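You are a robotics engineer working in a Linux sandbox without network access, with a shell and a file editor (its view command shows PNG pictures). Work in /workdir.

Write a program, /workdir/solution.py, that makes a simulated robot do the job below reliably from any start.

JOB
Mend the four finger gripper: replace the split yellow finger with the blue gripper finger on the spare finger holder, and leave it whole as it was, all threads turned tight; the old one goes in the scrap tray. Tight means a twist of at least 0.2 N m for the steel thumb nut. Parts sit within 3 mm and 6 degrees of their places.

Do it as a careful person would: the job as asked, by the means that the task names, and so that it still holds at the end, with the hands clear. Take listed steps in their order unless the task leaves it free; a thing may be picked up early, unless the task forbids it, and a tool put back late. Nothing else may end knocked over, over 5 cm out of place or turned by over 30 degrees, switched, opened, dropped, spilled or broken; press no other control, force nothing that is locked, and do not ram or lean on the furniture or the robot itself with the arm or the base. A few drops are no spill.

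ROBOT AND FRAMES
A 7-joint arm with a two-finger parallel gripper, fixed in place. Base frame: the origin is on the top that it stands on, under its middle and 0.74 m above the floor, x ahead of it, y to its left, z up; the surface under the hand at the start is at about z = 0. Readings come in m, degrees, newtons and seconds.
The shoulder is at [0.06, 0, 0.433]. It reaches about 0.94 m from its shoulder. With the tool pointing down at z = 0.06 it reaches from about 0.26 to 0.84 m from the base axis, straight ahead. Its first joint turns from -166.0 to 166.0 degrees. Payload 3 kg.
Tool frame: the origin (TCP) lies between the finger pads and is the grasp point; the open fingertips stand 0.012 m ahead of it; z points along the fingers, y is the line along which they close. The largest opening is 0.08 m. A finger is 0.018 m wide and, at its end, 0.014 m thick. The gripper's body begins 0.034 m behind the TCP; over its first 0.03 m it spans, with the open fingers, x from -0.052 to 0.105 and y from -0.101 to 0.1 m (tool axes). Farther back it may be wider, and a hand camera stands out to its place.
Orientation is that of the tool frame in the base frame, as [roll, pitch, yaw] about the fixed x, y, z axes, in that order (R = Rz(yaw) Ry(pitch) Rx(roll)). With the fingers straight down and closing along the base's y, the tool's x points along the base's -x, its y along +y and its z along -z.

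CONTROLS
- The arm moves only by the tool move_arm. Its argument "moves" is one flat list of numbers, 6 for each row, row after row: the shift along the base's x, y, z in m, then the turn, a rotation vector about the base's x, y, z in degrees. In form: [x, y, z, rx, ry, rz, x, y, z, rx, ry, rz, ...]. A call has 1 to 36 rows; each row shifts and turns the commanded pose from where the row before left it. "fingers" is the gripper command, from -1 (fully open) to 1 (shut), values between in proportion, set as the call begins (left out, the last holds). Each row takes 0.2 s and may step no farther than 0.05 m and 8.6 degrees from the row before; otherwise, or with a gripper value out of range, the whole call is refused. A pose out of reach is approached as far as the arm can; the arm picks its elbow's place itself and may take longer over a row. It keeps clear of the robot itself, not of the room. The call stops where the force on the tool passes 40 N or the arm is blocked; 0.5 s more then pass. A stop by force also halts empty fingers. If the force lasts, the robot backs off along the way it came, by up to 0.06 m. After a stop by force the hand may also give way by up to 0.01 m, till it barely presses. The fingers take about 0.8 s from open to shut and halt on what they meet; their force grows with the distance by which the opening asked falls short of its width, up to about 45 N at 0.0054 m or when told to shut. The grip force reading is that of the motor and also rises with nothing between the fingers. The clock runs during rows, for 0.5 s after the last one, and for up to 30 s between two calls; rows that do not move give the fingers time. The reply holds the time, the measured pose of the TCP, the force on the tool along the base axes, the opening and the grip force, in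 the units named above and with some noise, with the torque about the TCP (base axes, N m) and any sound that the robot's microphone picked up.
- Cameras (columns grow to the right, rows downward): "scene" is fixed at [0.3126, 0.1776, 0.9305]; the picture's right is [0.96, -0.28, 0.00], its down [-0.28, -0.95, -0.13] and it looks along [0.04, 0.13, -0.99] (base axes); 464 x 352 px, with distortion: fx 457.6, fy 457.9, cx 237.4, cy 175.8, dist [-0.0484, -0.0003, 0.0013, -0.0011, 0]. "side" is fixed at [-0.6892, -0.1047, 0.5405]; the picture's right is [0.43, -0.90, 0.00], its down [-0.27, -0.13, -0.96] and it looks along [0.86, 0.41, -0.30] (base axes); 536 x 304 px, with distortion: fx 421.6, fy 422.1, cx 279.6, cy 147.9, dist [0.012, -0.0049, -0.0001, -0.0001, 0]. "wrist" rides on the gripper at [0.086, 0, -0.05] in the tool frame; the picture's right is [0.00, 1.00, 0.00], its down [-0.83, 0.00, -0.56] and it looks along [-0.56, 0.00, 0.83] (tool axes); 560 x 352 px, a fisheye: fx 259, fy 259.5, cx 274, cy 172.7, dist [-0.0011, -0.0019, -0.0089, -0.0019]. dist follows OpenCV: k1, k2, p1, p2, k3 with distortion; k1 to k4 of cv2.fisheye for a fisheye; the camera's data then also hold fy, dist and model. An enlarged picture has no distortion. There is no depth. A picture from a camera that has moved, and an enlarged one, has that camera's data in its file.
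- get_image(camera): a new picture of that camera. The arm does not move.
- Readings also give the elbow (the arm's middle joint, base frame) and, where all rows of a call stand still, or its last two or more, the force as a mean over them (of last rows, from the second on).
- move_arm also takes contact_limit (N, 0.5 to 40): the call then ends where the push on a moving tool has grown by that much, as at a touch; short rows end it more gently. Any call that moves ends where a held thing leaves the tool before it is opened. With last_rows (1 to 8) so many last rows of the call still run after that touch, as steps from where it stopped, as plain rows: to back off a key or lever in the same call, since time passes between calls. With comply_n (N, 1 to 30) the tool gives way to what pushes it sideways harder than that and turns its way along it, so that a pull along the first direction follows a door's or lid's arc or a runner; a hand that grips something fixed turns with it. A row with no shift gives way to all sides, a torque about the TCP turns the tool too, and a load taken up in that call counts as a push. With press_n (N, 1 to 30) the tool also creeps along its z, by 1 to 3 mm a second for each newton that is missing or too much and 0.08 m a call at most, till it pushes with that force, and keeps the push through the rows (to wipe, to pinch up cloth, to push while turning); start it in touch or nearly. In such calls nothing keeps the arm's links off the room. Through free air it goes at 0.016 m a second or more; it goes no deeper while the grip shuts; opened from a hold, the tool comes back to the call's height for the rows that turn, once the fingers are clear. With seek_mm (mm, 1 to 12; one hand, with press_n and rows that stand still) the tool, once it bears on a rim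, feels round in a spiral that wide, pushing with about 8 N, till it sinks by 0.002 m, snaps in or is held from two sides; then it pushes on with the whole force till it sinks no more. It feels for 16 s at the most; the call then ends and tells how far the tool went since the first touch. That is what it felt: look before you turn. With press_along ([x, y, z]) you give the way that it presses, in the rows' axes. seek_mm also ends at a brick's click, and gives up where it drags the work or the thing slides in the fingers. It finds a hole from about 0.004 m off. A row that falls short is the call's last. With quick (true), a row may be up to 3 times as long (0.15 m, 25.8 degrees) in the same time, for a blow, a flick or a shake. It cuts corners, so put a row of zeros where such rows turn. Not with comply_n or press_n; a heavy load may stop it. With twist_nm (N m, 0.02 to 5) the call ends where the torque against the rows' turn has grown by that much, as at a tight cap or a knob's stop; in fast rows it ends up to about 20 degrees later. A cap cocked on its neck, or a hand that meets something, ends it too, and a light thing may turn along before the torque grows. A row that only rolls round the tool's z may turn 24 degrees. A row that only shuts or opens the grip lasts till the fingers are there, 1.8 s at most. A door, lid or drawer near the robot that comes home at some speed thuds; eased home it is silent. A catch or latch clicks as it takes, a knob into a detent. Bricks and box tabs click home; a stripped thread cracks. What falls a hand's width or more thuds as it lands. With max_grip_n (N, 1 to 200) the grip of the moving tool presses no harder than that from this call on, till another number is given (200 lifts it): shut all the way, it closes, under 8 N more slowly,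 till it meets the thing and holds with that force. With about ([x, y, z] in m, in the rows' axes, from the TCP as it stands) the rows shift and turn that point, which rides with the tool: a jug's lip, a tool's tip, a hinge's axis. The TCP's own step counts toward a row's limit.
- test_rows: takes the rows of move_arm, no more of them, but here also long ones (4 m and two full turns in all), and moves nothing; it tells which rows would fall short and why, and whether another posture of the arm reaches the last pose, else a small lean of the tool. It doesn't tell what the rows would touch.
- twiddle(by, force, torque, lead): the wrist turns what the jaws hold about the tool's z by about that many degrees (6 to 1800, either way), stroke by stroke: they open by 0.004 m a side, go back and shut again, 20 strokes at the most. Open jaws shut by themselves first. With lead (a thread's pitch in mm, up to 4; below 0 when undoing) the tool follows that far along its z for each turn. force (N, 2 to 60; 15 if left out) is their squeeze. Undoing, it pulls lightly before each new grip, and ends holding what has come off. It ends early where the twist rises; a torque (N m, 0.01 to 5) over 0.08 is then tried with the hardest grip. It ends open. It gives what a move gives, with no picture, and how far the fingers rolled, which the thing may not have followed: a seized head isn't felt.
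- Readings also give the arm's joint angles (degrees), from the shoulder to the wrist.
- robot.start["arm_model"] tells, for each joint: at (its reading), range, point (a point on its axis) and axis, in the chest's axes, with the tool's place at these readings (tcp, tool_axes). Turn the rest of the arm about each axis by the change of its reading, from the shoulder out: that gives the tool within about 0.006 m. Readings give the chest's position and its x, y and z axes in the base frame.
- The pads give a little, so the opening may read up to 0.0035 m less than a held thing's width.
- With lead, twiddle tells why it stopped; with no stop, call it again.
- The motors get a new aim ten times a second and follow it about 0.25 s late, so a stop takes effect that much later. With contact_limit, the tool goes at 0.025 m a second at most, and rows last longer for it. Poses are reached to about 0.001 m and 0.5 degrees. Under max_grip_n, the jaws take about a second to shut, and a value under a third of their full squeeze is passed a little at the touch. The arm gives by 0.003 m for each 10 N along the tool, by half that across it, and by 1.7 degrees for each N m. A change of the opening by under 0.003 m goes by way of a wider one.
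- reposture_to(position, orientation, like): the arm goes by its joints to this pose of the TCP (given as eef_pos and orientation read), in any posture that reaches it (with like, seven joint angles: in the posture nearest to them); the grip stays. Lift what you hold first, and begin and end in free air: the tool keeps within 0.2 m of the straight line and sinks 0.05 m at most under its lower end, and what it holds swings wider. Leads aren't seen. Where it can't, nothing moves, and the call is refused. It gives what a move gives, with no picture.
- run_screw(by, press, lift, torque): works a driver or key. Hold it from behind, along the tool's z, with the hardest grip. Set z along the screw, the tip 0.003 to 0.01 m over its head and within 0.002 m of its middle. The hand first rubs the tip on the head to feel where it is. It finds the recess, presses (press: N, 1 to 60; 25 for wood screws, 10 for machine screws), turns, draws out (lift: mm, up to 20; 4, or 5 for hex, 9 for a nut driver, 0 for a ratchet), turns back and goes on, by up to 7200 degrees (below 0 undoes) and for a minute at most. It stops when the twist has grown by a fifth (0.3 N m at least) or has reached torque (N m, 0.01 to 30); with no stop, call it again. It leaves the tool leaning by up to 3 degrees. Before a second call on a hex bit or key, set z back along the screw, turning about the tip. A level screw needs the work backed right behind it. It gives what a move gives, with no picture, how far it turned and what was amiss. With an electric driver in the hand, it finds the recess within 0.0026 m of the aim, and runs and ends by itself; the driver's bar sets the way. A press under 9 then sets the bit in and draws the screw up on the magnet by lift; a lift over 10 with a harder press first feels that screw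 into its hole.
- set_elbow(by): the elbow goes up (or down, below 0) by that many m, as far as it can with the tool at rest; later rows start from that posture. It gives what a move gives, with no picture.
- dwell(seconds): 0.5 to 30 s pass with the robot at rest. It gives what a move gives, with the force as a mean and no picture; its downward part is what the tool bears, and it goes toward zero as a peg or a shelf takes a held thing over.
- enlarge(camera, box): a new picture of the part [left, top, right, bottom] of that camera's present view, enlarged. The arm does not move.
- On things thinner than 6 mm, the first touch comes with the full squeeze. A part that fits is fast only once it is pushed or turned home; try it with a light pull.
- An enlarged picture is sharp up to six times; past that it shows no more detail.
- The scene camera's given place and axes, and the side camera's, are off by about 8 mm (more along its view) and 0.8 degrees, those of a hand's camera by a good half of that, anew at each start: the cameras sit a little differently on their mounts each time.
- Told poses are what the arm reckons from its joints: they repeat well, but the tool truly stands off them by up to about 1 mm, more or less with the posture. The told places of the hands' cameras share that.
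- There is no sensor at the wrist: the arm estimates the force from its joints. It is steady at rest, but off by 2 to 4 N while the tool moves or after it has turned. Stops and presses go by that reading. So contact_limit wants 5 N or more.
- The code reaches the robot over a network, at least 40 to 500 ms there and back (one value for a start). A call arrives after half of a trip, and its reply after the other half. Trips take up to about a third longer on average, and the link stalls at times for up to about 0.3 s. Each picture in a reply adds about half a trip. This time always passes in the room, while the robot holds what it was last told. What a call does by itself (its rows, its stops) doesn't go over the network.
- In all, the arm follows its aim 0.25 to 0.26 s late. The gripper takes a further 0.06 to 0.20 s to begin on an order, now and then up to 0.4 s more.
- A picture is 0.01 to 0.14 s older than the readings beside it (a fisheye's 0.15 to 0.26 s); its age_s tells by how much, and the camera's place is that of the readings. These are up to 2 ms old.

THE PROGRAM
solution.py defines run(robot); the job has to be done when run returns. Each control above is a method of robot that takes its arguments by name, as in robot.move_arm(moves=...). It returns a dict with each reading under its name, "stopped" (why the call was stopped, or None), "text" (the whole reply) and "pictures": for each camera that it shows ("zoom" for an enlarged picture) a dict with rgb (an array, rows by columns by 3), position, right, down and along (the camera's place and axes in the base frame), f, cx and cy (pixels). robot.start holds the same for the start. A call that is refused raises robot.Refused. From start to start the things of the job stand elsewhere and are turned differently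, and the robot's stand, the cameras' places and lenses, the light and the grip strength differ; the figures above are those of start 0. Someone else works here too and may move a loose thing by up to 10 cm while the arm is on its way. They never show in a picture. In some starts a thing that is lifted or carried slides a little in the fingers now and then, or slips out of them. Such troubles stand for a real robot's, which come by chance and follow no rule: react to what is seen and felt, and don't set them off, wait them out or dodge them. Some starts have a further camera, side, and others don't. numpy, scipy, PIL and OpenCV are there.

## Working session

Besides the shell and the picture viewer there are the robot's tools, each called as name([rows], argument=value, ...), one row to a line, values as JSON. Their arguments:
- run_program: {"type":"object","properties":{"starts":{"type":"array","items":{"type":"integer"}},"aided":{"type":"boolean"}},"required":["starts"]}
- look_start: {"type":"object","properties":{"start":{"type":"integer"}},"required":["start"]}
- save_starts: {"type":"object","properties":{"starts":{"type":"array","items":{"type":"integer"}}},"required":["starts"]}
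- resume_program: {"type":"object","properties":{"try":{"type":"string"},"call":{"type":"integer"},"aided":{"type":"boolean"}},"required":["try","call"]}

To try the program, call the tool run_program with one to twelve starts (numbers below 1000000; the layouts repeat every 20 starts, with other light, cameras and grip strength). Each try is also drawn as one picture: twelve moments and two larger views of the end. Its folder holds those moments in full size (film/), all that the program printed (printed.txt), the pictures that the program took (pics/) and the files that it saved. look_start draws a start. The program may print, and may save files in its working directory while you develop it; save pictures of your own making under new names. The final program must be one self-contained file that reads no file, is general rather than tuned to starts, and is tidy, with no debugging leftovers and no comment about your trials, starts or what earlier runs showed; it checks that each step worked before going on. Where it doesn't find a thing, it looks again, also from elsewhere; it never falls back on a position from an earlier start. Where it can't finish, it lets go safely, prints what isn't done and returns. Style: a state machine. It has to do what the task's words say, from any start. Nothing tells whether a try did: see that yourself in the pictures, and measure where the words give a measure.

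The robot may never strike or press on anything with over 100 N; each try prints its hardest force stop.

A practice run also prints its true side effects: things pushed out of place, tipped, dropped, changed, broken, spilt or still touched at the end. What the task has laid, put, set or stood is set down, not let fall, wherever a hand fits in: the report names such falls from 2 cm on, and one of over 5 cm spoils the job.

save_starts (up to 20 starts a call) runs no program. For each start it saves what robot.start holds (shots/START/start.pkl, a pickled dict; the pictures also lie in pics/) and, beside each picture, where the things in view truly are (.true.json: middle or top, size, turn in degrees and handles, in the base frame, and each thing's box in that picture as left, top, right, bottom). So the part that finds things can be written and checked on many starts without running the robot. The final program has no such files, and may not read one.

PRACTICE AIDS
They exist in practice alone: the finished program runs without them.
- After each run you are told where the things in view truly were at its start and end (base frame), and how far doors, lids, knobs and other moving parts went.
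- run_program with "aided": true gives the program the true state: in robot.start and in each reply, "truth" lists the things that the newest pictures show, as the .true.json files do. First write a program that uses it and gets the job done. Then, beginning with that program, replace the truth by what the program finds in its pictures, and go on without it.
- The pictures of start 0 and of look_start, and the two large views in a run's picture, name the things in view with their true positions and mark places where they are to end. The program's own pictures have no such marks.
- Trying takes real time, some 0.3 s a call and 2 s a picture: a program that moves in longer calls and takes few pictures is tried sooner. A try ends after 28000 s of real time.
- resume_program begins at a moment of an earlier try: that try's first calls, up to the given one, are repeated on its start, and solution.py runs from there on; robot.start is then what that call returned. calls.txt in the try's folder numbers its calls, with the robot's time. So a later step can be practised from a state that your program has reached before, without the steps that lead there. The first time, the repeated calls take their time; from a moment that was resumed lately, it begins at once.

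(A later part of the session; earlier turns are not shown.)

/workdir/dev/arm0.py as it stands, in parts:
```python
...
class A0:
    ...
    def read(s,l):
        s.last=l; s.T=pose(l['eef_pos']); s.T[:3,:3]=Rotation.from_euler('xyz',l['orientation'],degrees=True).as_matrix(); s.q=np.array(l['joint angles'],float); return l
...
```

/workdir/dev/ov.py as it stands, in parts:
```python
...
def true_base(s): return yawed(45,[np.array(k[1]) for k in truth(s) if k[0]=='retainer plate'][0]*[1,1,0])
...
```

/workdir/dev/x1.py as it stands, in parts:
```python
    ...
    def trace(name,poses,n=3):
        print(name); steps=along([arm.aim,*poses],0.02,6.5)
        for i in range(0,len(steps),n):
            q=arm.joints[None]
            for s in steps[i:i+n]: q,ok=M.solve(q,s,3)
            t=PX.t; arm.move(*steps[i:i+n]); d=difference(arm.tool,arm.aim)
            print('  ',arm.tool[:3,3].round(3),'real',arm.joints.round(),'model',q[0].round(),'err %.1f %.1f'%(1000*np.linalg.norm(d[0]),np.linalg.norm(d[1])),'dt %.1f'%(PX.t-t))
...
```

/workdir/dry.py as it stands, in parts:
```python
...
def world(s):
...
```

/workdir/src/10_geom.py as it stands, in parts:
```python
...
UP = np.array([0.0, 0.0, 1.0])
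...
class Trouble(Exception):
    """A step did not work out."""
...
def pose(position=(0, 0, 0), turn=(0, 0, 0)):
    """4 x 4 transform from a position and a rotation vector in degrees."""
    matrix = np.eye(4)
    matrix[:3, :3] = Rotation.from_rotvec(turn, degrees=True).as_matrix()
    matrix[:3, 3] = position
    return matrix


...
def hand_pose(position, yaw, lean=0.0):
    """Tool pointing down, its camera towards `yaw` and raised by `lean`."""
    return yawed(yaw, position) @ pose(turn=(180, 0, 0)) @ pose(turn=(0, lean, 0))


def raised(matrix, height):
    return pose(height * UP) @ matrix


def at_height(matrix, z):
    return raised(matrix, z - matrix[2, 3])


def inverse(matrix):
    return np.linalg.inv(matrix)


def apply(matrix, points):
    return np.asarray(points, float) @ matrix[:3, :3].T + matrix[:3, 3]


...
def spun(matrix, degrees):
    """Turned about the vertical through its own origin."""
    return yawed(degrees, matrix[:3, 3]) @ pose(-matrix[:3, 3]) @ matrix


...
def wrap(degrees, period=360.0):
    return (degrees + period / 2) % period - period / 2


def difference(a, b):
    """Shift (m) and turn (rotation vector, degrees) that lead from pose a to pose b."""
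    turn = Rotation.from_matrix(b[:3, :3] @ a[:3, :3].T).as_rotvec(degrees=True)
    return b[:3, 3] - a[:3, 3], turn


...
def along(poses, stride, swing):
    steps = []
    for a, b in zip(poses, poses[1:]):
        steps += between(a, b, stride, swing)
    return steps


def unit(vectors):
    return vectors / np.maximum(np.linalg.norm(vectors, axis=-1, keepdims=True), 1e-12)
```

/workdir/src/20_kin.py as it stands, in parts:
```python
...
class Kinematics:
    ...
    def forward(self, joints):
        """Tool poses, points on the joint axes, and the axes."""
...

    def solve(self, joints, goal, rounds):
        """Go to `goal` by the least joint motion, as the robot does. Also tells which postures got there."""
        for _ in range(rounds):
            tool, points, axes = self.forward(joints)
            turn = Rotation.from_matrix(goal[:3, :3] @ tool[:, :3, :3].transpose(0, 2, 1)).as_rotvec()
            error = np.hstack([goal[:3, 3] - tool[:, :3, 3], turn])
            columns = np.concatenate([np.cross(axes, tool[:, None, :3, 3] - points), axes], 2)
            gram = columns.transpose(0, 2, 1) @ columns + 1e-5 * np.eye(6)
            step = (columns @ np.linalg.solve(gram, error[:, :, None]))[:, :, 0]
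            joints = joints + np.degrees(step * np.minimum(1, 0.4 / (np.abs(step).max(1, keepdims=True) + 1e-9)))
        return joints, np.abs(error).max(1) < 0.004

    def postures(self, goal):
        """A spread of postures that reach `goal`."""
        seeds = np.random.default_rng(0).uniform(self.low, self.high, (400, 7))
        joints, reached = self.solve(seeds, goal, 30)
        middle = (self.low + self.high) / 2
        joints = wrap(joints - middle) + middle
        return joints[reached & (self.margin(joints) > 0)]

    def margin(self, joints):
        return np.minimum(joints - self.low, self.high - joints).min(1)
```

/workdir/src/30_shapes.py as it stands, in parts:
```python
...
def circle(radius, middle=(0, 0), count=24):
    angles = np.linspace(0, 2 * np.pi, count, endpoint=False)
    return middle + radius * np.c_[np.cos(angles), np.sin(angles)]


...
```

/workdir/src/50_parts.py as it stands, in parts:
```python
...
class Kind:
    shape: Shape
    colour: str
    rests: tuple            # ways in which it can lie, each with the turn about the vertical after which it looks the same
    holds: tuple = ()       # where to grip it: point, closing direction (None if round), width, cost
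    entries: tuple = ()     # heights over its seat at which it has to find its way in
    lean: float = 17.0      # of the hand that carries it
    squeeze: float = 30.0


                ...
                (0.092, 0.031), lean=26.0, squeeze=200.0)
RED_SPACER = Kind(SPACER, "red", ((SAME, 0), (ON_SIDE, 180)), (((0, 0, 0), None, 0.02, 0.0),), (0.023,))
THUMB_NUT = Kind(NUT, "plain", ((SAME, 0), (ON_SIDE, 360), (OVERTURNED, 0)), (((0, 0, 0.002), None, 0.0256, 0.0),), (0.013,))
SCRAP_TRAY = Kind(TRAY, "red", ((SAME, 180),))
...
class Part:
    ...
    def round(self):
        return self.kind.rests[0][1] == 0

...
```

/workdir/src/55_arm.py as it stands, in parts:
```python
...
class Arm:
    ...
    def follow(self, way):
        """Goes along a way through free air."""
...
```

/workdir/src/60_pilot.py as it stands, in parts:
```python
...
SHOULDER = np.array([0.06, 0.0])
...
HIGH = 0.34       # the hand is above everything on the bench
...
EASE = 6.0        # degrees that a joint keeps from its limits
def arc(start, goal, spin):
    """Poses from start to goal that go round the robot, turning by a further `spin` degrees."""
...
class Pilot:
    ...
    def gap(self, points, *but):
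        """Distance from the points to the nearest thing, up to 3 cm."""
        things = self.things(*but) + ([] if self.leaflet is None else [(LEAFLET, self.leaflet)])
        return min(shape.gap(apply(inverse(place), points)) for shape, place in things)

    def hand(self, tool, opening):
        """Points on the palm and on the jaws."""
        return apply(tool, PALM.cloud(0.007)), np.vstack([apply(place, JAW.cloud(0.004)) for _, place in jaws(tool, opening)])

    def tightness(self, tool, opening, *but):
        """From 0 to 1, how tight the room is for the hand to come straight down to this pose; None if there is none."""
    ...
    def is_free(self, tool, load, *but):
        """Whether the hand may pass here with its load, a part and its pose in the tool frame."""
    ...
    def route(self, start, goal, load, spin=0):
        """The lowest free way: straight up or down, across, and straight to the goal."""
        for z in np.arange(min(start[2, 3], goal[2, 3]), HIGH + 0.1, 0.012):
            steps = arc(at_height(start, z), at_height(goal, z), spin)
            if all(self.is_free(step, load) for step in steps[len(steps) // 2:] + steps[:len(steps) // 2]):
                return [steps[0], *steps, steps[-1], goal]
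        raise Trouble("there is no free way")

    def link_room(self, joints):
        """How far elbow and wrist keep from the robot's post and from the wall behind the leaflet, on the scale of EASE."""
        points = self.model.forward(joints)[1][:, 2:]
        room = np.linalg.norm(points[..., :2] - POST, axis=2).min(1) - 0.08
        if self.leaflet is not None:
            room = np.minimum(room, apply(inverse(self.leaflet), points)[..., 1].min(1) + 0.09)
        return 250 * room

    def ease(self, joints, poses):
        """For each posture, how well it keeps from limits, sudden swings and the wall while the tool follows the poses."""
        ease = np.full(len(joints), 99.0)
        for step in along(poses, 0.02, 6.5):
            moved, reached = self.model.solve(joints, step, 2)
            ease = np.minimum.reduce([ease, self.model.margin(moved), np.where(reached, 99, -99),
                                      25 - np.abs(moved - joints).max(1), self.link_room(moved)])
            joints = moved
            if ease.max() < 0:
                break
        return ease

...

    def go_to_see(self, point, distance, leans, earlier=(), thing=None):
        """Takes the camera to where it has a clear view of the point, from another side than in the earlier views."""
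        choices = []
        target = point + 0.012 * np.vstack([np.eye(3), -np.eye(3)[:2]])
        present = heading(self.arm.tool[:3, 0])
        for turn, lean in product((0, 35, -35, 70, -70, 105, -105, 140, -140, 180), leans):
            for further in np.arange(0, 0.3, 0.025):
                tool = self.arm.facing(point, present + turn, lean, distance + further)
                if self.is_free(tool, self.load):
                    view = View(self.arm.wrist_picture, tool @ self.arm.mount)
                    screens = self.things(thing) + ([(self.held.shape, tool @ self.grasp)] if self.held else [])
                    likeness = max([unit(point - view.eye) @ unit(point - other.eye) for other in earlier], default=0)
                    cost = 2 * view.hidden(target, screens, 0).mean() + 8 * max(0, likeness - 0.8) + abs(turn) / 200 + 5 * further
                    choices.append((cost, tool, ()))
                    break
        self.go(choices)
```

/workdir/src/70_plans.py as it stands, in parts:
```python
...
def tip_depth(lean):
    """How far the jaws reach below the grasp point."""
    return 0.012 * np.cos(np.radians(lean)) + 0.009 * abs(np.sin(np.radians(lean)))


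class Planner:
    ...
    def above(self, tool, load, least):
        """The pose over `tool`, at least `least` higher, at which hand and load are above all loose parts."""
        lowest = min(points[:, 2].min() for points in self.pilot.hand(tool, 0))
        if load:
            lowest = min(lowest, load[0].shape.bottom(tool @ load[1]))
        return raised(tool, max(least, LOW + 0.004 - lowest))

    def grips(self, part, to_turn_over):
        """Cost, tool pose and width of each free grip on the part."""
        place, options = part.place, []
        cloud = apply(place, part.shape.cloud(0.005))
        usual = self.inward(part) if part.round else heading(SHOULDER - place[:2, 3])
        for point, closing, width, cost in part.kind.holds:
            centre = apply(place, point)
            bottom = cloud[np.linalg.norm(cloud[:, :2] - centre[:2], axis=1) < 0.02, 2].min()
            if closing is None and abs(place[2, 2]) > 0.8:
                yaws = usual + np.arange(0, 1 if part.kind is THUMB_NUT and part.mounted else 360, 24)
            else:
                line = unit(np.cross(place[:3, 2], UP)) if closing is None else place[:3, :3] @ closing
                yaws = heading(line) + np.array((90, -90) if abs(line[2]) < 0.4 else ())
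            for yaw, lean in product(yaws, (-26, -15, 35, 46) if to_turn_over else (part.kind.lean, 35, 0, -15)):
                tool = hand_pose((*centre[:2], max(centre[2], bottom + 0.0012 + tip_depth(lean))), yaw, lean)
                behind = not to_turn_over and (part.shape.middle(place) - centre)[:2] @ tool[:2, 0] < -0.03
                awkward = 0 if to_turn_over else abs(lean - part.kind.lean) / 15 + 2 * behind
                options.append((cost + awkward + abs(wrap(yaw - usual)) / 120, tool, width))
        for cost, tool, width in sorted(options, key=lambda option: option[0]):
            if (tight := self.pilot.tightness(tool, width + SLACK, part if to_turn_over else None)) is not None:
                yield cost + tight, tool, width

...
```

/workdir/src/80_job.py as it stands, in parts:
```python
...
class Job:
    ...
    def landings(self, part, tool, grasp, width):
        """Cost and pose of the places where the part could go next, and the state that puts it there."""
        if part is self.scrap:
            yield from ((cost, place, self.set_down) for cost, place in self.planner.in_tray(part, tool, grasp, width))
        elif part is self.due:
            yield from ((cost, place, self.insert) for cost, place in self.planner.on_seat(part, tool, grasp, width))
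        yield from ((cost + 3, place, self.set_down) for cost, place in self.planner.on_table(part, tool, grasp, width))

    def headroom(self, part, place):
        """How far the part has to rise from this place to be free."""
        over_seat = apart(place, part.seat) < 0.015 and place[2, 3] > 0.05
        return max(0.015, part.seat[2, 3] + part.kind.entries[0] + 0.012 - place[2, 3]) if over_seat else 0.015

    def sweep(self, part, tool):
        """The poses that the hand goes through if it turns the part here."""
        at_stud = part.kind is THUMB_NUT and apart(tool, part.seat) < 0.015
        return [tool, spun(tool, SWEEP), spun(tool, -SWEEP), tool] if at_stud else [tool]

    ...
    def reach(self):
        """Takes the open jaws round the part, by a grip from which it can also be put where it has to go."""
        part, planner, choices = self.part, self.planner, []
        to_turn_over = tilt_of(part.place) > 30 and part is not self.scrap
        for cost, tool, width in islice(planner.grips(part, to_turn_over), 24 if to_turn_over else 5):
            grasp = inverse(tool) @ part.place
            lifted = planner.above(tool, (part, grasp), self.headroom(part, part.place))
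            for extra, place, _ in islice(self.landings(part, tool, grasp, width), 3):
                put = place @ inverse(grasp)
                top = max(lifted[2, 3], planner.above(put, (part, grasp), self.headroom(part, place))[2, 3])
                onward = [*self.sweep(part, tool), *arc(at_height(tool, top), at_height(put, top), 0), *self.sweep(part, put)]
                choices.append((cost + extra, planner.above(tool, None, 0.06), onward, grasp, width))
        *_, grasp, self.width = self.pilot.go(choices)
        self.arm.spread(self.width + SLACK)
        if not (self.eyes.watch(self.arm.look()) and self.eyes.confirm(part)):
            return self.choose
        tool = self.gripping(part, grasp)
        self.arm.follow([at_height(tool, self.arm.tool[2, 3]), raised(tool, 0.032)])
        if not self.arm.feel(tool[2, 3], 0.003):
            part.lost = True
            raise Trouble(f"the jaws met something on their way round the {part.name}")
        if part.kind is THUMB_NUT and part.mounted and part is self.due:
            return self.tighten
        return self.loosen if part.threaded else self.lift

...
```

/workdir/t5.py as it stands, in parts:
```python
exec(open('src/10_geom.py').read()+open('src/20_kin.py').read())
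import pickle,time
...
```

```bash
cd /workdir && cat > t18.py <<'E'
exec(open('dry.py').read().split("if __name__")[0]); V=False
R_=[]
for s in range(20):
    B=true_base(s); R_.append((round(np.linalg.norm(apply(B,(-0.068,0,0))[:2]-SHOULDER),3),s))
print(sorted(R_))
for s in map(int,sys.argv[1:]):
    job,R,B=world(s); p=job.pilot; pl=job.planner
    nut=[x for x in job.parts if x.name=='near thumb nut'][0]
    tool=next(pl.grips(nut,False))[1]; hover=pl.above(tool,None,0.06); onward=[*job.sweep(nut,tool),raised(tool,0.035)]
    J=p.model.postures(hover); e=p.ease(J,[hover,*onward]); print(s,'best at goal',e.max().round(),J[e.argmax()].round())
    line=apply(p.leaflet,[(x,0.25,0) for x in np.arange(-0.3,0.3,0.02)])[:,:2]; line=line[np.argmin(np.linalg.norm(line-SHOULDER,axis=1)):] if np.linalg.norm(line[-1]-SHOULDER)>np.linalg.norm(line[0]-SHOULDER) else line[:np.argmin(np.linalg.norm(line-SHOULDER,axis=1))]
    for r in (0.5,0.42,0.35):
        spot=line[np.argmin(np.abs(np.linalg.norm(line-SHOULDER,axis=1)-r))]; out=[]
        for ax in (np.cross(unit(np.r_[spot-SHOULDER,0]),UP),unit(np.cross(tool[:3,2],UP))):
            for tip in (0,25,40):
                st=pose((*spot,HIGH),tip*ax)@pose(-tool[:3,3])@tool; J=p.model.postures(st); e=p.ease(J,[st,*p.route(st,hover,None),*onward]); out.append(e.max().round())
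        print('  r',r,apply(inverse(B),np.r_[spot,0])[:2].round(2),np.array(out))
E
timeout 570 python3 t18.py 0 1 5 18 2 9
```

```text
[(np.float64(0.283), 1), (np.float64(0.283), 3), (np.float64(0.283), 4), (np.float64(0.283), 11), (np.float64(0.283), 12), (np.float64(0.283), 14), (np.float64(0.285), 0), (np.float64(0.329), 6), (np.float64(0.329), 10), (np.float64(0.329), 13), (np.float64(0.329), 18), (np.float64(0.332), 7), (np.float64(0.335), 5), (np.float64(0.38), 8), (np.float64(0.38), 15), (np.float64(0.38), 17), (np.float64(0.38), 19), (np.float64(0.382), 2), (np.float64(0.384), 9), (np.float64(0.384), 16)]
0 best at goal 8.0 [  -5.    9.   47.  162. -135.    7.  -49.]
  r 0.5 [0.14 0.1 ] [ -9.  -2.  -9.  -9. -17.  -4.]
  r 0.42 [0.04 0.1 ] [-2. -1. -2. -2. -4. -4.]
  r 0.35 [-0.04  0.11] [ -0.  -6.  -0.  -0. -99. -99.]
1 best at goal 1.0 [-90.  -8. 139. 161. 141.   6.  45.]
  r 0.5 [0.15 0.1 ] [-0. -0. -1. -0. -0. -6.]
  r 0.42 [0.07 0.1 ] [-1. -2. -4. -1. -0. -2.]
  r 0.35 [0.01 0.1 ] [ -0. -14.  -1.  -0.  -2.  -1.]
5 best at goal 8.0 [-57. -19. 132. 156. 125.   6.  89.]
  r 0.5 [0.08 0.11] [-10. -10.  -0. -10. -21. -15.]
  r 0.42 [-0.02  0.13] [-1. -8. -1. -1. -0. -9.]
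  r 0.35 [-0.1   0.14] [ -1. -19.  -2.  -1.  -1. -99.]
18 best at goal 18.0 [110.  16. -46. 157. 127.   7.  75.]
  r 0.5 [0.08 0.12] [-0. -1. -9. -0. -5. -1.]
  r 0.42 [0.   0.12] [-0. -5. -0. -0. -4. -1.]
  r 0.35 [-0.08  0.12] [ -3.  -1.  -1.  -3. -99.  -1.]
2 best at goal 11.0 [-74. -23. 129. 153. 108.  14.  88.]
  r 0.5 [0.04 0.12] [ 7.  0. -1.  7. -0. -2.]
  r 0.42 [-0.04  0.12] [ 4. -2. -2.  4. -3. -2.]
  r 0.35 [-0.1   0.12] [-0. -6. -5. -0. -0. -1.]
9 best at goal 5.0 [ -11.   22.   49.  152. -108.   14.  -85.]
  r 0.5 [0.02 0.1 ] [  4.  -1.  -6.   4. -10.  -3.]
  r 0.42 [-0.06  0.1 ] [-0. -0. -2. -0. -3. -4.]
  r 0.35 [-0.14  0.1 ] [ -0.  -1.  -1.  -0. -99.  -3.]
```

```bash
cd /workdir && python3 - <<'E'
s=open('src/20_kin.py').read()
a=s.index('    def postures(self, goal):'); b=s.index('    def margin(')
s=s[:a]+'''    def postures(self, goal):
        """A spread of all postures that reach `goal`."""
        random, middle = np.random.default_rng(0), (self.low + self.high) / 2
        joints = random.uniform(self.low, self.high, (250, 7))
        for rounds, copies, slack in ((25, 4, 40), (8, 4, 15), (8, 0, 0)):
            joints, reached = self.solve(joints, goal, rounds)
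            joints = wrap(joints - middle) + middle
            joints = joints[reached & (self.margin(joints) > -slack)]
            joints = joints[np.unique(np.round(joints / (10 + slack)), axis=0, return_index=True)[1]]
            joints = np.vstack([joints, *(random.normal(joints, slack) for _ in range(copies))])
        return joints

'''+s[b:]
open('src/20_kin.py','w').write(s)
E
cat > t19.py <<'E'
exec(open('dry.py').read().split("if __name__")[0]); V=False
for s in map(int,sys.argv[1:]):
    job,R,B=world(s); p=job.pilot; pl=job.planner; M=p.model
    nut=[x for x in job.parts if x.name=='near thumb nut'][0]
    for yaw,lean,up in ((45,17,0),(45,25,0),(225,-17,0),(225,-25,0),(45,12,0.008),(225,-12,0.008)):
        tool=hand_pose(nut.seat[:3,3]+(0.004+up)*UP,yaw,lean); onward=[*job.sweep(nut,tool),raised(tool,0.035)]
        tt=[p.tightness(spun(tool,a),0.04,nut) for a in (0,20,30,-20,-30)]
        t=time.time(); J=M.postures(tool); t=time.time()-t; e=p.ease(J,[tool,*onward]); o=np.argsort(-e)
        print(s,yaw,lean,len(J),'%.2fs'%t,'tight',[x and round(float(x),2) for x in tt])
        shown=[]
        for i in o:
            if e[i]>3 and all(np.abs(J[i]-x).max()>60 for x in shown): shown.append(J[i]); print('      ',J[i].round(),e[i].round())
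E
timeout 570 python3 t19.py 1 18 9
```

```text
1 45 17 99 0.05s tight [0.58, 0.58, 0.6, 0.58, 0.6]
       [105.  32. -46. 160. 140.  26.  61.] 11.0
       [ -36.   35.   46.  159. -144.   22.  -79.] 11.0
       [-76. -31. 135. 160. 141.  25.  59.] 11.0
       [ 144.  -35. -134.  159. -144.   22.  -79.] 11.0
1 45 25 83 0.05s tight [0.43, 0.32, 0.43, 0.32, 0.43]
1 225 -17 92 0.05s tight [0.72, 0.48, 0.57, 0.48, 0.57]
       [ -75.  -32.  134.  160.  140.   26. -119.] 11.0
       [  99.   29.  -43.  160.  142.   23. -124.] 8.0
       [ -47.   41.   51.  161. -140.   27.   89.] 7.0
       [ 135.  -40. -130.  161. -140.   26.   91.] 6.0
1 225 -25 78 0.05s tight [0.17, 0.16, 0.13, 0.16, 0.15]
       [ 124.   45.  -55.  166.  150.   41. -113.] 3.0
1 45 12 99 0.05s tight [0.47, 0.45, 0.28, 0.44, 0.28]
       [ -18.   26.   34.  156. -139.   12.  -74.] 14.0
       [ 89.  25. -34. 158. 134.  15.  60.] 13.0
       [-89. -25. 145. 158. 133.  15.  61.] 13.0
       [ 139.  -35. -131.  160. -128.   22.  -95.] 11.0
1 225 -12 110 0.05s tight [None, 0.61, None, 0.69, None]
       [  87.   24.  -32.  158.  135.   14. -122.] 14.0
       [ -88.  -25.  144.  158.  133.   16. -118.] 13.0
       [ 137.  -36. -130.  161. -128.   23.   83.] 10.0
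       [ -43.   36.   50.  161. -127.   23.   82.] 10.0
18 45 17 105 0.06s tight [0.58, 0.58, 0.6, 0.58, 0.6]
       [110.  34. -43. 153. 136.  20.  74.] 18.0
       [-69. -34. 137. 153. 136.  21.  75.] 18.0
       [  -7.   30.   36.  152. -140.   17.  -63.] 11.0
18 45 25 82 0.05s tight [0.43, 0.32, 0.43, 0.32, 0.43]
       [-56. -42. 128. 157. 148.  31.  72.] 6.0
       [123.  42. -51. 156. 149.  30.  72.] 5.0
18 225 -17 87 0.05s tight [0.72, 0.48, 0.57, 0.48, 0.57]
       [ -70.  -34.  137.  153.  136.   21. -105.] 18.0
       [ 111.   35.  -43.  153.  136.   21. -105.] 18.0
18 225 -25 83 0.05s tight [0.17, 0.16, 0.13, 0.16, 0.15]
       [ -54.  -44.  128.  157.  148.   32. -105.] 3.0
18 45 12 117 0.05s tight [0.47, 0.45, 0.28, 0.44, 0.28]
       [ 97.  28. -33. 152. 125.  12.  79.] 16.0
       [ -14.   30.   40.  153. -122.   17.  -83.] 13.0
       [-80. -28. 146. 152. 124.  13.  81.] 9.0
       [-107.  -29.  148.  166.  -33.  -28. -148.] 3.0
       [  65.   27.  -23.  167.  -23.  -26. -157.] 3.0
18 225 -12 129 0.05s tight [None, 0.61, None, 0.69, None]
       [100.  29. -35. 152. 124.  13. -99.] 18.0
       [-68. -33. 136. 154. 120.  19. -90.] 17.0
       [ 22.  28.  31. 166.  33. -28. -29.] 4.0
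9 45 17 109 0.06s tight [0.58, 0.58, 0.6, 0.58, 0.6]
       [  14.   30.   27.  144. -129.   13.  -61.] 20.0
       [101.  33. -31. 143. 132.  10.  79.] 20.0
       [-74. -35. 145. 144. 129.  13.  85.] 8.0
       [  59.   30.   -2.  161.    6.  -27. -173.] 5.0
9 45 25 72 0.05s tight [0.43, 0.32, 0.43, 0.32, 0.43]
       [120.  42. -46. 146. 145.  21.  77.] 10.0
       [-58. -43. 133. 147. 144.  22.  79.] 8.0
       [  -5.   36.   44.  148. -141.   27.  -58.] 7.0
9 225 -17 117 0.05s tight [0.72, 0.48, 0.57, 0.48, 0.57]
       [104.  34. -33. 143. 131.  12. -98.] 20.0
       [-66. -38. 139. 145. 126.  17. -88.] 12.0
       [ 56.  30.   1. 161.   8. -27.   4.] 5.0
       [-106.  -32.  159.  160.  -16.  -28.   28.] 3.0
9 225 -25 57 0.05s tight [0.17, 0.16, 0.13, 0.16, None]
       [ -60.  -42.  134.  146.  145.   22. -103.] 10.0
       [ 119.   41.  -46.  146.  146.   21. -104.] 9.0
9 45 12 108 0.05s tight [0.47, 0.45, 0.28, 0.44, 0.28]
       [   5.   31.   33.  146. -109.   14.  -84.] 18.0
       [  74.   28.  -25.  158.  -33.  -18. -140.] 13.0
       [-104.  -28.  152.  157.  -39.  -19. -135.] 9.0
       [ 66.  29.  -2. 136. 140.  -5.  59.] 6.0
9 225 -12 143 0.05s tight [None, 0.61, None, 0.69, None]
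       [116.  37. -43. 147. 109.  18. -72.] 15.0
       [-65. -37. 138. 147. 109.  18. -72.] 15.0
       [ 74.  28. -25. 158. -34. -18.  40.] 13.0
       [-102.  -29.  149.  156.  -44.  -20.   50.] 10.0
```

```bash
cd /workdir && python3 - <<'E'
s=open('src/60_pilot.py').read()
a=s.index('    def ease(self, joints, poses):'); b=s.index('    def go_to_see(')
s=s[:a]+'''    def trace(self, joints, poses):
        """For each posture, while the tool follows the poses: how well it keeps from limits, sudden swings and the wall, and how it ends."""
        ease = np.full(len(joints), 99.0)
        for step in along(poses, 0.02, 6.5):
            if not (ease > 0).any():
                break
            moved, reached = self.model.solve(joints, step, 2)
            ease = np.minimum.reduce([ease, self.model.margin(moved), np.where(reached, 99, -99),
                                      25 - np.abs(moved - joints).max(1), self.link_room(moved)])
            joints = moved
        return ease, joints

    def manages(self, poses):
        """Whether the arm can follow the poses from its present posture."""
        at_rest, moving = (self.trace(self.arm.joints[None], [self.arm.tool, *way])[0][0] for way in ([self.arm.tool], poses))
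        return moving > max(0, min(EASE, at_rest - 1))

    def direct_way(self, goal, onward=()):
        """A way to the goal, from which the arm can go on through `onward`, without a change of posture."""
        turn = difference(self.arm.tool, goal)[1][2]
        for spin in (0, -360 * np.sign(turn))[:1 + (abs(turn) > 60)]:
            way = self.route(self.arm.tool, goal, self.load, spin)
            if self.manages([*way, *onward]):
                return way
        return None

    def climbs(self, tool):
        """Ways from this pose to high ones near by, where the arm may change its posture."""
        axis = np.cross(unit(np.r_[tool[:2, 3] - SHOULDER, 0]), UP)
        z = max(tool[2, 3] + 0.02, HIGH if self.leaflet is None else 0.29)
        for tip, offset in product((0, 20, -15), [(0, 0), *circle(0.1, count=6)]):
            yield [tool, raised(tool, 0.02), pose((*(tool[:2, 3] + offset), z), tip * axis) @ pose(-tool[:3, 3]) @ tool]

    def is_clear(self, climb):
        return all(self.is_free(step, self.load) for step in along(climb[1:], 0.015, 6))

    def descents(self, goal, onward):
        """Ways down to the goal, each with a posture to begin in from which `onward` can be managed too; the best first."""
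        joints = self.model.postures(goal)
        ease = self.trace(joints, [goal, goal, *onward])[0]
        joints, ease, options = joints[ease > EASE], ease[ease > EASE], []
        for rank, climb in enumerate(self.climbs(goal)):
            on_the_way, high = self.trace(joints, climb)
            costs = 0.02 * np.abs(high - self.arm.joints).max(1) + 0.1 * rank - np.minimum(np.minimum(on_the_way + 2, ease), 18)
            options += [(costs[i], climb, high[i]) for i in np.flatnonzero(on_the_way > EASE)]
        return [(climb[::-1], high) for _, climb, high in sorted(options, key=lambda option: option[0])]

    def can_swing_to(self, joints):
        """Whether arm and hand keep well clear of everything when the joints go straight to these angles."""
        line = np.linspace(self.arm.joints, joints, 25)
        return self.link_room(line).min() > 0 and all(self.is_free(raised(tool, -0.04), self.load) for tool in self.model.forward(line)[0])

    def change_posture(self, descents):
        """Rises, swings to the top of one of the descents and comes down it. False if none of them can be had."""
        if self.arm.tool[2, 3] < 0.285:
            climb = next((climb for climb in self.climbs(self.arm.tool) if self.manages(climb) and self.is_clear(climb)), None)
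            self.arm.follow(climb or [at_height(self.arm.tool, 0.29)])
        for way, joints in descents[:60]:
            if self.can_swing_to(joints) and self.is_clear(way[::-1]) and self.arm.reposture(way[0], joints):
                self.arm.follow(way)
                return True
        return False

    def go(self, choices):
        """Goes to the first of the choices (cost, goal, onward poses, ...) that the arm can manage, and returns that choice.

        A change of posture counts as a further cost.
        """
        tries = [(choice[0] + extra, extra, choice) for choice in choices for extra in (0.0, 1.2)]
        for _, reposture, choice in sorted(tries, key=lambda entry: entry[0]):
            goal, onward = choice[1:3]
            if not reposture:
                if way := self.direct_way(goal, onward):
                    self.arm.follow(way)
                    return choice
            elif (descents := self.descents(goal, onward)) and self.change_posture(descents):
                return choice
        raise Trouble("the arm has no way to get there")

'''+s[b:]
open('src/60_pilot.py','w').write(s)
s=open('src/50_parts.py').read()
s=s.replace('''(((0, 0, 0.002), None, 0.0256, 0.0),), (0.013,))''','''(((0, 0, 0.002), None, 0.0256, 0.0),), (0.013,), lean=13.0, rise=0.007)''')
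s=s.replace('''(((0, 0, 0), None, 0.02, 0.0),), (0.023,))''','''(((0, 0, 0), None, 0.02, 0.0),), (0.023,), lean=20.0, rise=0.006)''')
s=s.replace('''    squeeze: float = 30.0
''','''    rise: float = 0.0       # of the grasp point over the hold, for a grip with the jaws' tips
    squeeze: float = 30.0
''')
open('src/50_parts.py','w').write(s)
s=open('src/70_plans.py').read()
s=s.replace("max(centre[2], bottom + 0.0012 + tip_depth(lean))","max(centre[2] + part.kind.rise * (not to_turn_over), bottom + 0.0012 + tip_depth(lean))")
open('src/70_plans.py','w').write(s)
E
timeout 550 python3 dry.py 0
```

```text
reach  far thumb nut        uv [ 0.068 -0.     0.106] yaw -180 lean  13  j [ 57.  26.  -3. 141.   8.  26.   1.] 0.2s
carry  far thumb nut        uv [0.15  0.125 0.135] yaw -180 lean  13  j [ 65.  32.  -1. 121.   7.  40.  13.] 0.2s
reach  near thumb nut       uv [0.15  0.125 0.133] yaw -180 lean  13  j [ 65.  32.  -1. 120.   7.  40.  13.] 2.0s
reach  near thumb nut       uv [0.15  0.125 0.21 ] yaw -180 lean  13  j [ 65.  22.  -1. 122.   6.  48.  14.] 2.0s
reach  near thumb nut       uv [0.15  0.125 0.22 ] yaw -180 lean  13  j [ 65.  21.  -1. 122.   6.  49.  15.] 2.0s
0 picks 1 reps 0 margin 24 cpu 7 [('reach', 'near thumb nut', 'the arm has no way to get there'), ('reach', 'near thumb nut', 'the arm has no way to get there'), ('reach', 'near thumb nut', 'the arm has no way to get there')]
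```

```bash
cd /workdir && python3 - <<'E'
s=open('src/80_job.py').read()
s=s.replace('''            for extra, place, _ in islice(self.landings(part, tool, grasp, width), 3):
                put = place @ inverse(grasp)
                top = max(lifted[2, 3], planner.above(put, (part, grasp), self.headroom(part, place))[2, 3])
                onward = [*self.sweep(part, tool), *arc(at_height(tool, top), at_height(put, top), 0), *self.sweep(part, put)]
                choices.append((cost + extra, planner.above(tool, None, 0.06), onward, grasp, width))
''','''            hover, here = planner.above(tool, None, 0.05), [*self.sweep(part, tool), lifted]
            for rank, (extra, place, _) in enumerate(islice(self.landings(part, tool, grasp, width), 3)):
                put = place @ inverse(grasp)
                top = max(lifted[2, 3], planner.above(put, (part, grasp), self.headroom(part, place))[2, 3])
                there = [*arc(at_height(tool, top), at_height(put, top), 0), *self.sweep(part, put)]
                choices.append((cost + extra, hover, here + there, grasp, width))
                if rank == 0:
                    choices.append((cost + extra + 1.5, hover, here, grasp, width))
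''')
open('src/80_job.py','w').write(s)
E
timeout 550 python3 dry.py 0
```

```text
reach  far thumb nut        uv [ 0.068 -0.     0.106] yaw -180 lean  13  j [ 57.  26.  -3. 141.   8.  26.   1.] 0.3s
carry  far thumb nut        uv [0.15  0.125 0.135] yaw -180 lean  13  j [ 65.  32.  -1. 121.   7.  40.  13.] 0.3s
reach  near thumb nut       uv [0.15  0.125 0.133] yaw -180 lean  13  j [ 65.  32.  -1. 120.   7.  40.  13.] 2.8s
reach  near thumb nut       uv [0.15  0.125 0.21 ] yaw -180 lean  13  j [ 65.  22.  -1. 122.   6.  48.  14.] 2.8s
reach  near thumb nut       uv [0.15  0.125 0.22 ] yaw -180 lean  13  j [ 65.  21.  -1. 122.   6.  49.  15.] 2.6s
0 picks 1 reps 0 margin 24 cpu 9 [('reach', 'near thumb nut', 'the arm has no way to get there'), ('reach', 'near thumb nut', 'the arm has no way to get there'), ('reach', 'near thumb nut', 'the arm has no way to get there')]
```

```bash
cd /workdir && cat > t17.py <<'E'
exec(open('dry.py').read().split("if __name__")[0]); V=False
s=int(sys.argv[1]); job,R,B=world(s); p=job.pilot; pl=job.planner
nut=[x for x in job.parts if x.name=='near thumb nut'][0]; print('stud radius',np.linalg.norm(nut.seat[:2,3]-SHOULDER))
g=list(pl.grips(nut,False)); print([(round(c,2),np.round(np.degrees(np.arcsin(t[2,0])))) for c,t,w in g])
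tool=g[0][1]; hover=pl.above(tool,None,0.05)
J=p.model.postures(hover); e=p.trace(J,[hover,*job.sweep(nut,tool),raised(tool,0.03)])[0]; o=np.argsort(-e)[:8]; print(np.c_[J[o],e[o]].round())
J=J[e>6]
for c in p.climbs(hover):
    e,h=p.trace(J,c); print((c[-1][:3,3]-c[0][:3,3]).round(2),e.max().round(),h[e.argmax()].round(),p.is_clear(c))
print(job.arm.joints.round(), job.arm.tool[:3,3])
D=p.descents(hover,[*job.sweep(nut,tool),raised(tool,0.03)]); print(len(D))
for w,j in D[:10]:
    line=np.linspace(job.arm.joints,j,25); print(j.round(),p.can_swing_to(j),p.link_room(line).min().round(),p.model.forward(line)[0][:,2,3].min().round(2))
E
python3 t17.py 0
```

```text
stud radius 0.28500392555101256
[(np.float64(0.47), np.float64(13.0)), (np.float64(1.71), np.float64(35.0))]
[[ 114.   14.  -38.  159.  134.    2.   79.   14.]
 [ 115.   14.  -39.  159.  133.    3.   80.   14.]
 [ -61.  -15.  138.  160.  131.    3.   84.   14.]
 [ -60.  -15.  138.  160.  130.    4.   84.   13.]
 [ -70.  -14.  145.  159.  137.    2.   76.   11.]
 [ -70.  -14.  145.  159.  137.    1.   75.   11.]
 [ -57.  -16.  135.  161.  129.    4.   87.   10.]
 [  -8.   13.   46.  163. -122.    8.  -67.    9.]]
[0.   0.   0.13] -99.0 [-86.  -2. 164. 164. 116.  -7.  97.] True
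[0.1  0.   0.13] -99.0 [-84.  -3. 160. 163. 116.  -6.  94.] True
[0.05 0.09 0.13] -99.0 [-89.  -4. 167. 163. 113.  -7. 100.] True
[-0.05  0.09  0.13] -99.0 [-84.  -4. 163. 161. 121.  -7.  92.] True
[-0.1   0.    0.13] -99.0 [-72.  -0. 151. 161. 139. -11.  74.] True
[-0.05 -0.09  0.13] -99.0 [-68.  -3. 143. 161. 136.  -6.  73.] True
[ 0.05 -0.09  0.13] -99.0 [-38.  14. 110. 168. 110. -18.  94.] True
[0.   0.   0.13] -99.0 [-51.  -5. 120. 158. 153.  -5.  52.] True
[0.1  0.   0.13] -99.0 [-65.  -5. 136. 159. 140.  -4.  66.] True
[0.05 0.09 0.13] -99.0 [-66.  -6. 139. 158. 138.  -5.  70.] True
[-0.05  0.09  0.13] -99.0 [-59.  -6. 134. 158. 144.  -5.  66.] True
[-0.1   0.    0.13] -99.0 [-50.  -6. 123. 159. 153.  -5.  56.] True
[-0.05 -0.09  0.13] -99.0 [-49.  -5. 119. 160. 155.  -4.  50.] True
[ 0.05 -0.09  0.13] -99.0 [-57.  -5. 126. 160. 148.  -4.  56.] True
[0.   0.   0.13] -99.0 [-113.   -3.  188.  158.  131.  -10.   78.] True
[0.1  0.   0.13] -99.0 [-102.   -1.  180.  168.   92.   -7.  120.] True
[0.05 0.09 0.13] -99.0 [-112.   -2.  192.  166.   92.   -9.  121.] True
[-0.05  0.09  0.13] -99.0 [-108.   -3.  189.  164.  108.   -9.  107.] True
[-0.1   0.    0.13] -99.0 [-102.   -2.  183.  165.  112.   -9.  103.] True
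[-0.05 -0.09  0.13] -99.0 [-96.  -1. 177. 168. 104.  -7. 111.] True
[ 0.05 -0.09  0.13] -99.0 [-94.  -1. 173. 168.  99.  -7. 114.] True
[ 59. -16.  -4. 144.  -1.  77.   1.] [0.2558 0.2741 0.3607]
0
```

```bash
cd /workdir && python3 - <<'E'
s=open('src/60_pilot.py').read()
a=s.index('    def trace(self, joints, poses):'); b=s.index('    def go_to_see(')
s=s[:a]+'''    def ease(self, joints, poses):
        """For each posture, how well it keeps from limits, sudden swings and the wall while the tool follows the poses."""
        ease = np.full(len(joints), 99.0)
        for step in along(poses, 0.02, 6.5):
            if not (ease > 0).any():
                break
            moved, reached = self.model.solve(joints, step, 2)
            ease = np.minimum.reduce([ease, self.model.margin(moved), np.where(reached, 99, -99),
                                      25 - np.abs(moved - joints).max(1), self.link_room(moved)])
            joints = moved
        return ease

    def direct_way(self, goal, onward):
        """A way to the goal, from which the arm can go on through `onward`, without a change of posture."""
        tool, joints = self.arm.tool, self.arm.joints[None]
        turn, needed = difference(tool, goal)[1][2], np.clip(self.ease(joints, [tool, tool])[0] - 1, 0, EASE)
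        for spin in (0, -360 * np.sign(turn))[:1 + (abs(turn) > 60)]:
            way = self.route(tool, goal, self.load, spin)
            if self.ease(joints, [tool, *way, *onward])[0] > needed:
                return way
        return None

    def lifted(self, joints):
        """The nearest posture that has the hand high up, tipped as it may."""
        tool = self.model.tool_at(joints)
        return self.model.solve(joints[None], at_height(tool, max(tool[2, 3], HIGH + 0.02)), 8, turning=0)[0][0]

    def can_swing(self, start, end, sag=0.0):
        """Whether arm and hand stay free as the joints go straight from start to end, also if the hand sags."""
        line = np.linspace(start, end, int(np.abs(end - start).max() / 6) + 12)[1:]
        return (self.model.margin(line[-1:])[0] > 0 and self.link_room(line).min() > -5
                and all(self.is_free(raised(tool, -sag), self.load) for tool in self.model.forward(line)[0][1:-1]))

    def change_posture(self, goal, onward):
        """Goes to the goal by the joints, over two high postures, into one that suits `onward`. False if there is none."""
        arm, postures = self.arm, self.model.postures(goal)
        ease = self.ease(postures, [goal, goal, *onward])
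        order = np.argsort(0.02 * np.abs(postures - arm.joints).max(1) - np.minimum(ease, 18))
        for joints in postures[order][ease[order] > EASE][:25]:
            top, over = self.lifted(arm.joints), self.lifted(joints)
            if self.can_swing(over, joints) and self.can_swing(arm.joints, top) and self.can_swing(top, over, 0.04):
                if all(np.abs(step - arm.joints).max() < 1 or arm.reposture(self.model.tool_at(step), step) for step in (top, over, joints)):
                    arm.follow([goal])
                    return True
        return False

    def go(self, choices):
        """Goes to the first of the choices (cost, goal, onward poses, ...) that the arm can manage, and returns that choice.

        A change of posture counts as a further cost.
        """
        tries = [(choice[0] + extra, extra, choice) for choice in choices for extra in (0.0, 1.2)]
        for _, reposture, choice in sorted(tries, key=lambda entry: entry[0]):
            if reposture:
                if self.change_posture(*choice[1:3]):
                    return choice
            elif way := self.direct_way(*choice[1:3]):
                self.arm.follow(way)
                return choice
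        raise Trouble("the arm has no way to get there")

'''+s[b:]
open('src/60_pilot.py','w').write(s)
s=open('src/20_kin.py').read()
s=s.replace('''    def solve(self, joints, goal, rounds):
        """Go to `goal` by the least joint motion, as the robot does. Also tells which postures got there."""''','''    def tool_at(self, joints):
        return self.forward(joints[None])[0][0]

    def solve(self, joints, goal, rounds, turning=1):
        """Go to `goal` by the least joint motion, as the robot does. Also tells which postures got there.

        With `turning` 0 the tool's orientation is left free.
        """''')
s=s.replace("error = np.hstack([goal[:3, 3] - tool[:, :3, 3], turn])","error = np.hstack([goal[:3, 3] - tool[:, :3, 3], turning * turn])")
s=s.replace("tool[:, None, :3, 3] - points), axes], 2)","tool[:, None, :3, 3] - points), turning * axes], 2)")
open('src/20_kin.py','w').write(s)
E
timeout 550 python3 dry.py 0
```

```text
reach  far thumb nut        uv [ 0.068 -0.     0.106] yaw -180 lean  13  j [ 57.  26.  -3. 141.   8.  26.   1.] 0.3s
carry  far thumb nut        uv [0.15  0.125 0.135] yaw -180 lean  13  j [ 65.  32.  -1. 121.   7.  40.  13.] 0.3s
reach  near thumb nut       uv [0.15  0.125 0.133] yaw -180 lean  13  j [ 65.  32.  -1. 120.   7.  40.  13.] 3.7s
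reach  near thumb nut       uv [0.15  0.125 0.21 ] yaw -180 lean  13  j [ 65.  22.  -1. 122.   6.  48.  14.] 3.6s
reach  near thumb nut       uv [0.15  0.125 0.22 ] yaw -180 lean  13  j [ 65.  21.  -1. 122.   6.  49.  15.] 3.5s
0 picks 1 reps 0 margin 24 cpu 11 [('reach', 'near thumb nut', 'the arm has no way to get there'), ('reach', 'near thumb nut', 'the arm has no way to get there'), ('reach', 'near thumb nut', 'the arm has no way to get there')]
```

```bash
cd /workdir && cat > t17.py <<'E'
exec(open('dry.py').read().split("if __name__")[0]); V=False
s=int(sys.argv[1]); job,R,B=world(s); p=job.pilot; pl=job.planner; M=p.model
job.arm.follow(p.direct_way(hand_pose(apply(B,(0.15,0.125,0.135)),225,13),()))
nut=[x for x in job.parts if x.name=='near thumb nut'][0]; print('stud radius',np.linalg.norm(nut.seat[:2,3]-SHOULDER))
g=list(pl.grips(nut,False)); print([(round(c,2),np.round(np.degrees(np.arcsin(t[2,0])))) for c,t,w in g])
tool=g[0][1]; hover=pl.above(tool,None,0.05)
J=p.model.postures(hover); e=p.ease(J,[hover,*job.sweep(nut,tool),raised(tool,0.03)]); o=np.argsort(-e)[:8]
top=p.lifted(job.arm.joints); print(job.arm.joints.round(),top.round(),p.can_swing(job.arm.joints,top))
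for i in o:
    over=p.lifted(J[i]); line=np.linspace(top,over,30); T=M.forward(line)[0]
    print(J[i].round(),e[i].round(),over.round(),M.tool_at(over)[:3,2].round(2),p.can_swing(over,J[i]),p.can_swing(top,over,0.04),p.link_room(line).min().round(),T[:,2,3].min().round(2),np.linalg.norm(T[:,:3,3]-T[0,:3,3],axis=1).max().round(2))
E
python3 t17.py 0
```

```text
stud radius 0.28500392555101256
[(np.float64(0.47), np.float64(13.0)), (np.float64(1.71), np.float64(35.0))]
[ 65.  32.  -0. 121.   7.  40.  14.] [ 64.   2.  -0. 127.   7.  51.  14.] True
[114.  14. -38. 159. 134.   2.  79.] 14.0 [115. -30. -37. 155. 138. -45.  79.] [ 0.22  0.19 -0.96] True False 1.0 0.36 0.25
[115.  14. -39. 159. 133.   3.  80.] 14.0 [116. -30. -37. 154. 137. -46.  80.] [ 0.23  0.18 -0.96] True False 1.0 0.36 0.25
[-61. -15. 138. 160. 131.   3.  84.] 14.0 [-59.  28. 140. 154. 135. -49.  84.] [ 0.26  0.12 -0.96] True False 3.0 0.3 0.25
[-60. -15. 138. 160. 130.   4.  84.] 13.0 [-58.  27. 140. 154. 135. -49.  84.] [ 0.28  0.1  -0.96] True False 4.0 0.3 0.25
[-70. -14. 145. 159. 137.   2.  76.] 11.0 [-69.  32. 146. 155. 140. -42.  76.] [ 0.2   0.24 -0.95] True False 1.0 0.29 0.25
[-70. -14. 145. 159. 137.   1.  75.] 11.0 [-70.  32. 146. 155. 140. -42.  75.] [ 0.19  0.24 -0.95] True False 1.0 0.28 0.25
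[-57. -16. 135. 161. 129.   4.  87.] 10.0 [-54.  25. 138. 153. 133. -52.  87.] [ 0.32  0.05 -0.94] True False 6.0 0.31 0.25
[  -8.   13.   46.  163. -122.    8.  -67.] 9.0 [  -8.  -34.   39.  158. -130.  -47.  -67.] [ 0.09  0.32 -0.94] True False 19.0 0.36 0.25
```

```bash
cd /workdir && python3 - <<'E'
s=open('src/60_pilot.py').read()
a=s.index('    def lifted(self, joints):'); b=s.index('    def go(self, choices)')
s=s[:a]+'''    def can_swing(self, start, end, sag=0.0):
        """Whether arm and hand stay free as the joints go straight from start to end, also if the hand sags."""
        line = np.linspace(start, end, int(np.abs(end - start).max() / 6) + 12)[1:-1]
        return self.link_room(line).min() > -5 and all(self.is_free(raised(tool, -sag), self.load) for tool in self.model.forward(line)[0])

    def lifted(self, joints):
        """A posture near this one, and freely reached from it, that has the hand high up. None if there is none."""
        here = self.model.tool_at(joints)[:3, 3]
        if here[2] > HIGH - 0.02:
            return joints
        tries = np.random.default_rng(0).normal(joints, (8, 25, 8, 15, 8, 20, 1), (3000, 7))
        tries = tries[(self.model.margin(tries) > EASE) & (self.link_room(tries) > EASE)]
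        points = self.model.forward(tries)[0][:, :3, 3]
        order = np.argsort(np.linalg.norm(points - here, axis=1) + 0.001 * np.linalg.norm(tries - joints, axis=1))
        return next((high for high in tries[order][points[order, 2] > HIGH - 0.015][:8] if self.can_swing(joints, high)), None)

    def change_posture(self, goal, onward):
        """Goes to the goal by the joints, over two high postures, into one that suits `onward`. False if there is none."""
        arm, postures = self.arm, self.model.postures(goal)
        ease = self.ease(postures, [goal, goal, *onward])
        order = np.argsort(0.02 * np.abs(postures - arm.joints).max(1) - np.minimum(ease, 18))
        for joints in postures[order][ease[order] > EASE][:20]:
            top, over = self.lifted(arm.joints), self.lifted(joints)
            if top is not None and over is not None and self.can_swing(top, over, 0.04):
                if all(np.abs(step - arm.joints).max() < 5 or arm.reposture(self.model.tool_at(step), step) for step in (top, over, joints)):
                    arm.follow([goal])
                    return True
        return False

'''+s[b:]
open('src/60_pilot.py','w').write(s)
s=open('src/20_kin.py').read()
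s=s.replace('''rounds, turning=1):
        """Go to `goal` by the least joint motion, as the robot does. Also tells which postures got there.

        With `turning` 0 the tool's orientation is left free.
        """''','''rounds):
        """Go to `goal` by the least joint motion, as the robot does. Also tells which postures got there."""''')
s=s.replace("turning * ","")
open('src/20_kin.py','w').write(s)
E
timeout 550 python3 dry.py 0
```

```text
reach  far thumb nut        uv [ 0.068 -0.     0.106] yaw -180 lean  13  j [ 57.  26.  -3. 141.   8.  26.   1.] 0.2s
carry  far thumb nut        uv [0.15  0.125 0.135] yaw -180 lean  13  j [ 65.  32.  -1. 121.   7.  40.  13.] 0.2s
   reposture [ 58.  11.   1. 119.   6.  64.  14.]
   reposture [  -9.  -43.   53.  159. -123.  -12.  -67.]
   reposture [  -8.   13.   46.  163. -122.    8.  -67.]
reach  near thumb nut       uv [-0.068 -0.     0.106] yaw   -0 lean  13  j [  -7.   29.   43.  159. -131.   21.  -64.] 1.3s
carry  near thumb nut       uv [-0.025  0.15   0.135] yaw  -30 lean  13  j [ 12.  32.  56. 150. -90.  36. -46.] 0.3s
reach  near spacer          uv [-0.025  0.15   0.133] yaw  -30 lean  13  j [ 13.  32.  55. 150. -91.  35. -46.] 13.5s
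reach  near spacer          uv [-0.025  0.15   0.21 ] yaw  -30 lean  13  j [-12.  15.  84. 157. -64.  29. -65.] 12.4s
reach  near spacer          uv [-0.025  0.15   0.22 ] yaw  -30 lean  13  j [-19.  16.  92. 157. -62.  31. -67.] 12.4s
0 picks 2 reps 3 margin 12 cpu 41 [('reach', 'near spacer', 'the arm has no way to get there'), ('reach', 'near spacer', 'the arm has no way to get there'), ('reach', 'near spacer', 'the arm has no way to get there')]
```

```bash
cd /workdir && cat > t19.py <<'E'
exec(open('dry.py').read().split("if __name__")[0]); V=False
for s in map(int,sys.argv[1:]):
    job,R,B=world(s); p=job.pilot; pl=job.planner; M=p.model
    nut=[x for x in job.parts if x.name=='near thumb nut'][0]; nut.lost=True
    sp=[x for x in job.parts if x.name=='near spacer'][0]
    for yaw,lean in product((45,25,65,225),(13,15,17,20,23)):
        lean*=-1 if yaw>180 else 1
        tool=hand_pose(sp.seat[:3,3]+(0.0105)*UP,yaw,lean); hover=raised(tool,0.05); onward=[tool,raised(tool,0.04)]
        tt=p.tightness(tool,0.034,sp)
        if tt is None: continue
        J=M.postures(hover); e=p.ease(J,[hover,*onward]); o=np.argsort(-e)
        print(s,yaw,lean,'tight %.2f'%tt,J[o[0]].round(),e[o[0]].round(),(e>6).sum())
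E
timeout 570 python3 t19.py 0 1 18
```

```text
1 225 -20 tight 0.50 [ -88.  -13.  137.  162.  149.   13. -142.] 12.0 8
1 225 -23 tight 0.30 [ -58.   33.   63.  165. -145.   22.   97.] 7.0 3
18 225 -20 tight 0.50 [ 111.   22.  -47.  156.  139.   13. -115.] 19.0 18
18 225 -23 tight 0.30 [ 120.   26.  -55.  157.  143.   18. -115.] 16.0 16
```

```bash
cd /workdir && cat > t20.py <<'E'
exec(open('dry.py').read().split("if __name__")[0]); V=False
job,R,B=world(0); p=job.pilot; pl=job.planner; M=p.model
nut=[x for x in job.parts if x.name=='near thumb nut'][0]; nut.lost=True
sp=[x for x in job.parts if x.name=='near spacer'][0]
for yaw,lean in product((45,225),(13,17,20,23,26)):
    lean*=-1 if yaw>180 else 1
    tool=hand_pose(sp.seat[:3,3]+(0.0105)*UP,yaw,lean); palm,tips=p.hand(tool,0.034)
    print(yaw,lean,[(round(p.gap(palm+r*UP,sp)*1000,1),round(p.gap(tips+(r+0.002)*UP,sp)*1000,1)) for r in (0,0.015,0.03,0.05)])
E
python3 t20.py
```

```text
45 13 [(np.float64(2.0), np.float64(3.8)), (np.float64(8.2), np.float64(12.6)), (np.float64(20.6), np.float64(12.7)), (30.0, np.float64(27.4))]
45 17 [(np.float64(2.7), np.float64(3.4)), (np.float64(10.3), np.float64(12.6)), (np.float64(23.3), np.float64(12.8)), (30.0, np.float64(26.8))]
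45 20 [(np.float64(2.0), np.float64(3.1)), (np.float64(11.3), np.float64(12.6)), (np.float64(26.3), np.float64(12.6)), (30.0, np.float64(26.4))]
45 23 [(np.float64(2.0), np.float64(2.9)), (np.float64(14.1), np.float64(12.6)), (np.float64(29.1), np.float64(12.7)), (30.0, np.float64(26.1))]
45 26 [(np.float64(2.0), np.float64(2.8)), (np.float64(16.7), np.float64(12.6)), (30.0, np.float64(12.8)), (30.0, np.float64(25.7))]
225 -13 [(np.float64(1.0), np.float64(3.8)), (np.float64(2.6), np.float64(12.6)), (np.float64(15.2), np.float64(12.7)), (30.0, np.float64(27.4))]
225 -17 [(np.float64(2.7), np.float64(3.4)), (np.float64(7.4), np.float64(12.6)), (np.float64(19.1), np.float64(12.8)), (30.0, np.float64(26.8))]
225 -20 [(np.float64(-3.3), np.float64(3.1)), (np.float64(11.0), np.float64(12.6)), (np.float64(21.0), np.float64(12.6)), (30.0, np.float64(26.4))]
225 -23 [(np.float64(-9.3), np.float64(2.9)), (np.float64(5.7), np.float64(12.6)), (np.float64(20.7), np.float64(12.7)), (30.0, np.float64(26.1))]
225 -26 [(np.float64(-15.2), np.float64(2.8)), (np.float64(-0.2), np.float64(12.6)), (np.float64(14.8), np.float64(12.8)), (30.0, np.float64(25.7))]
```

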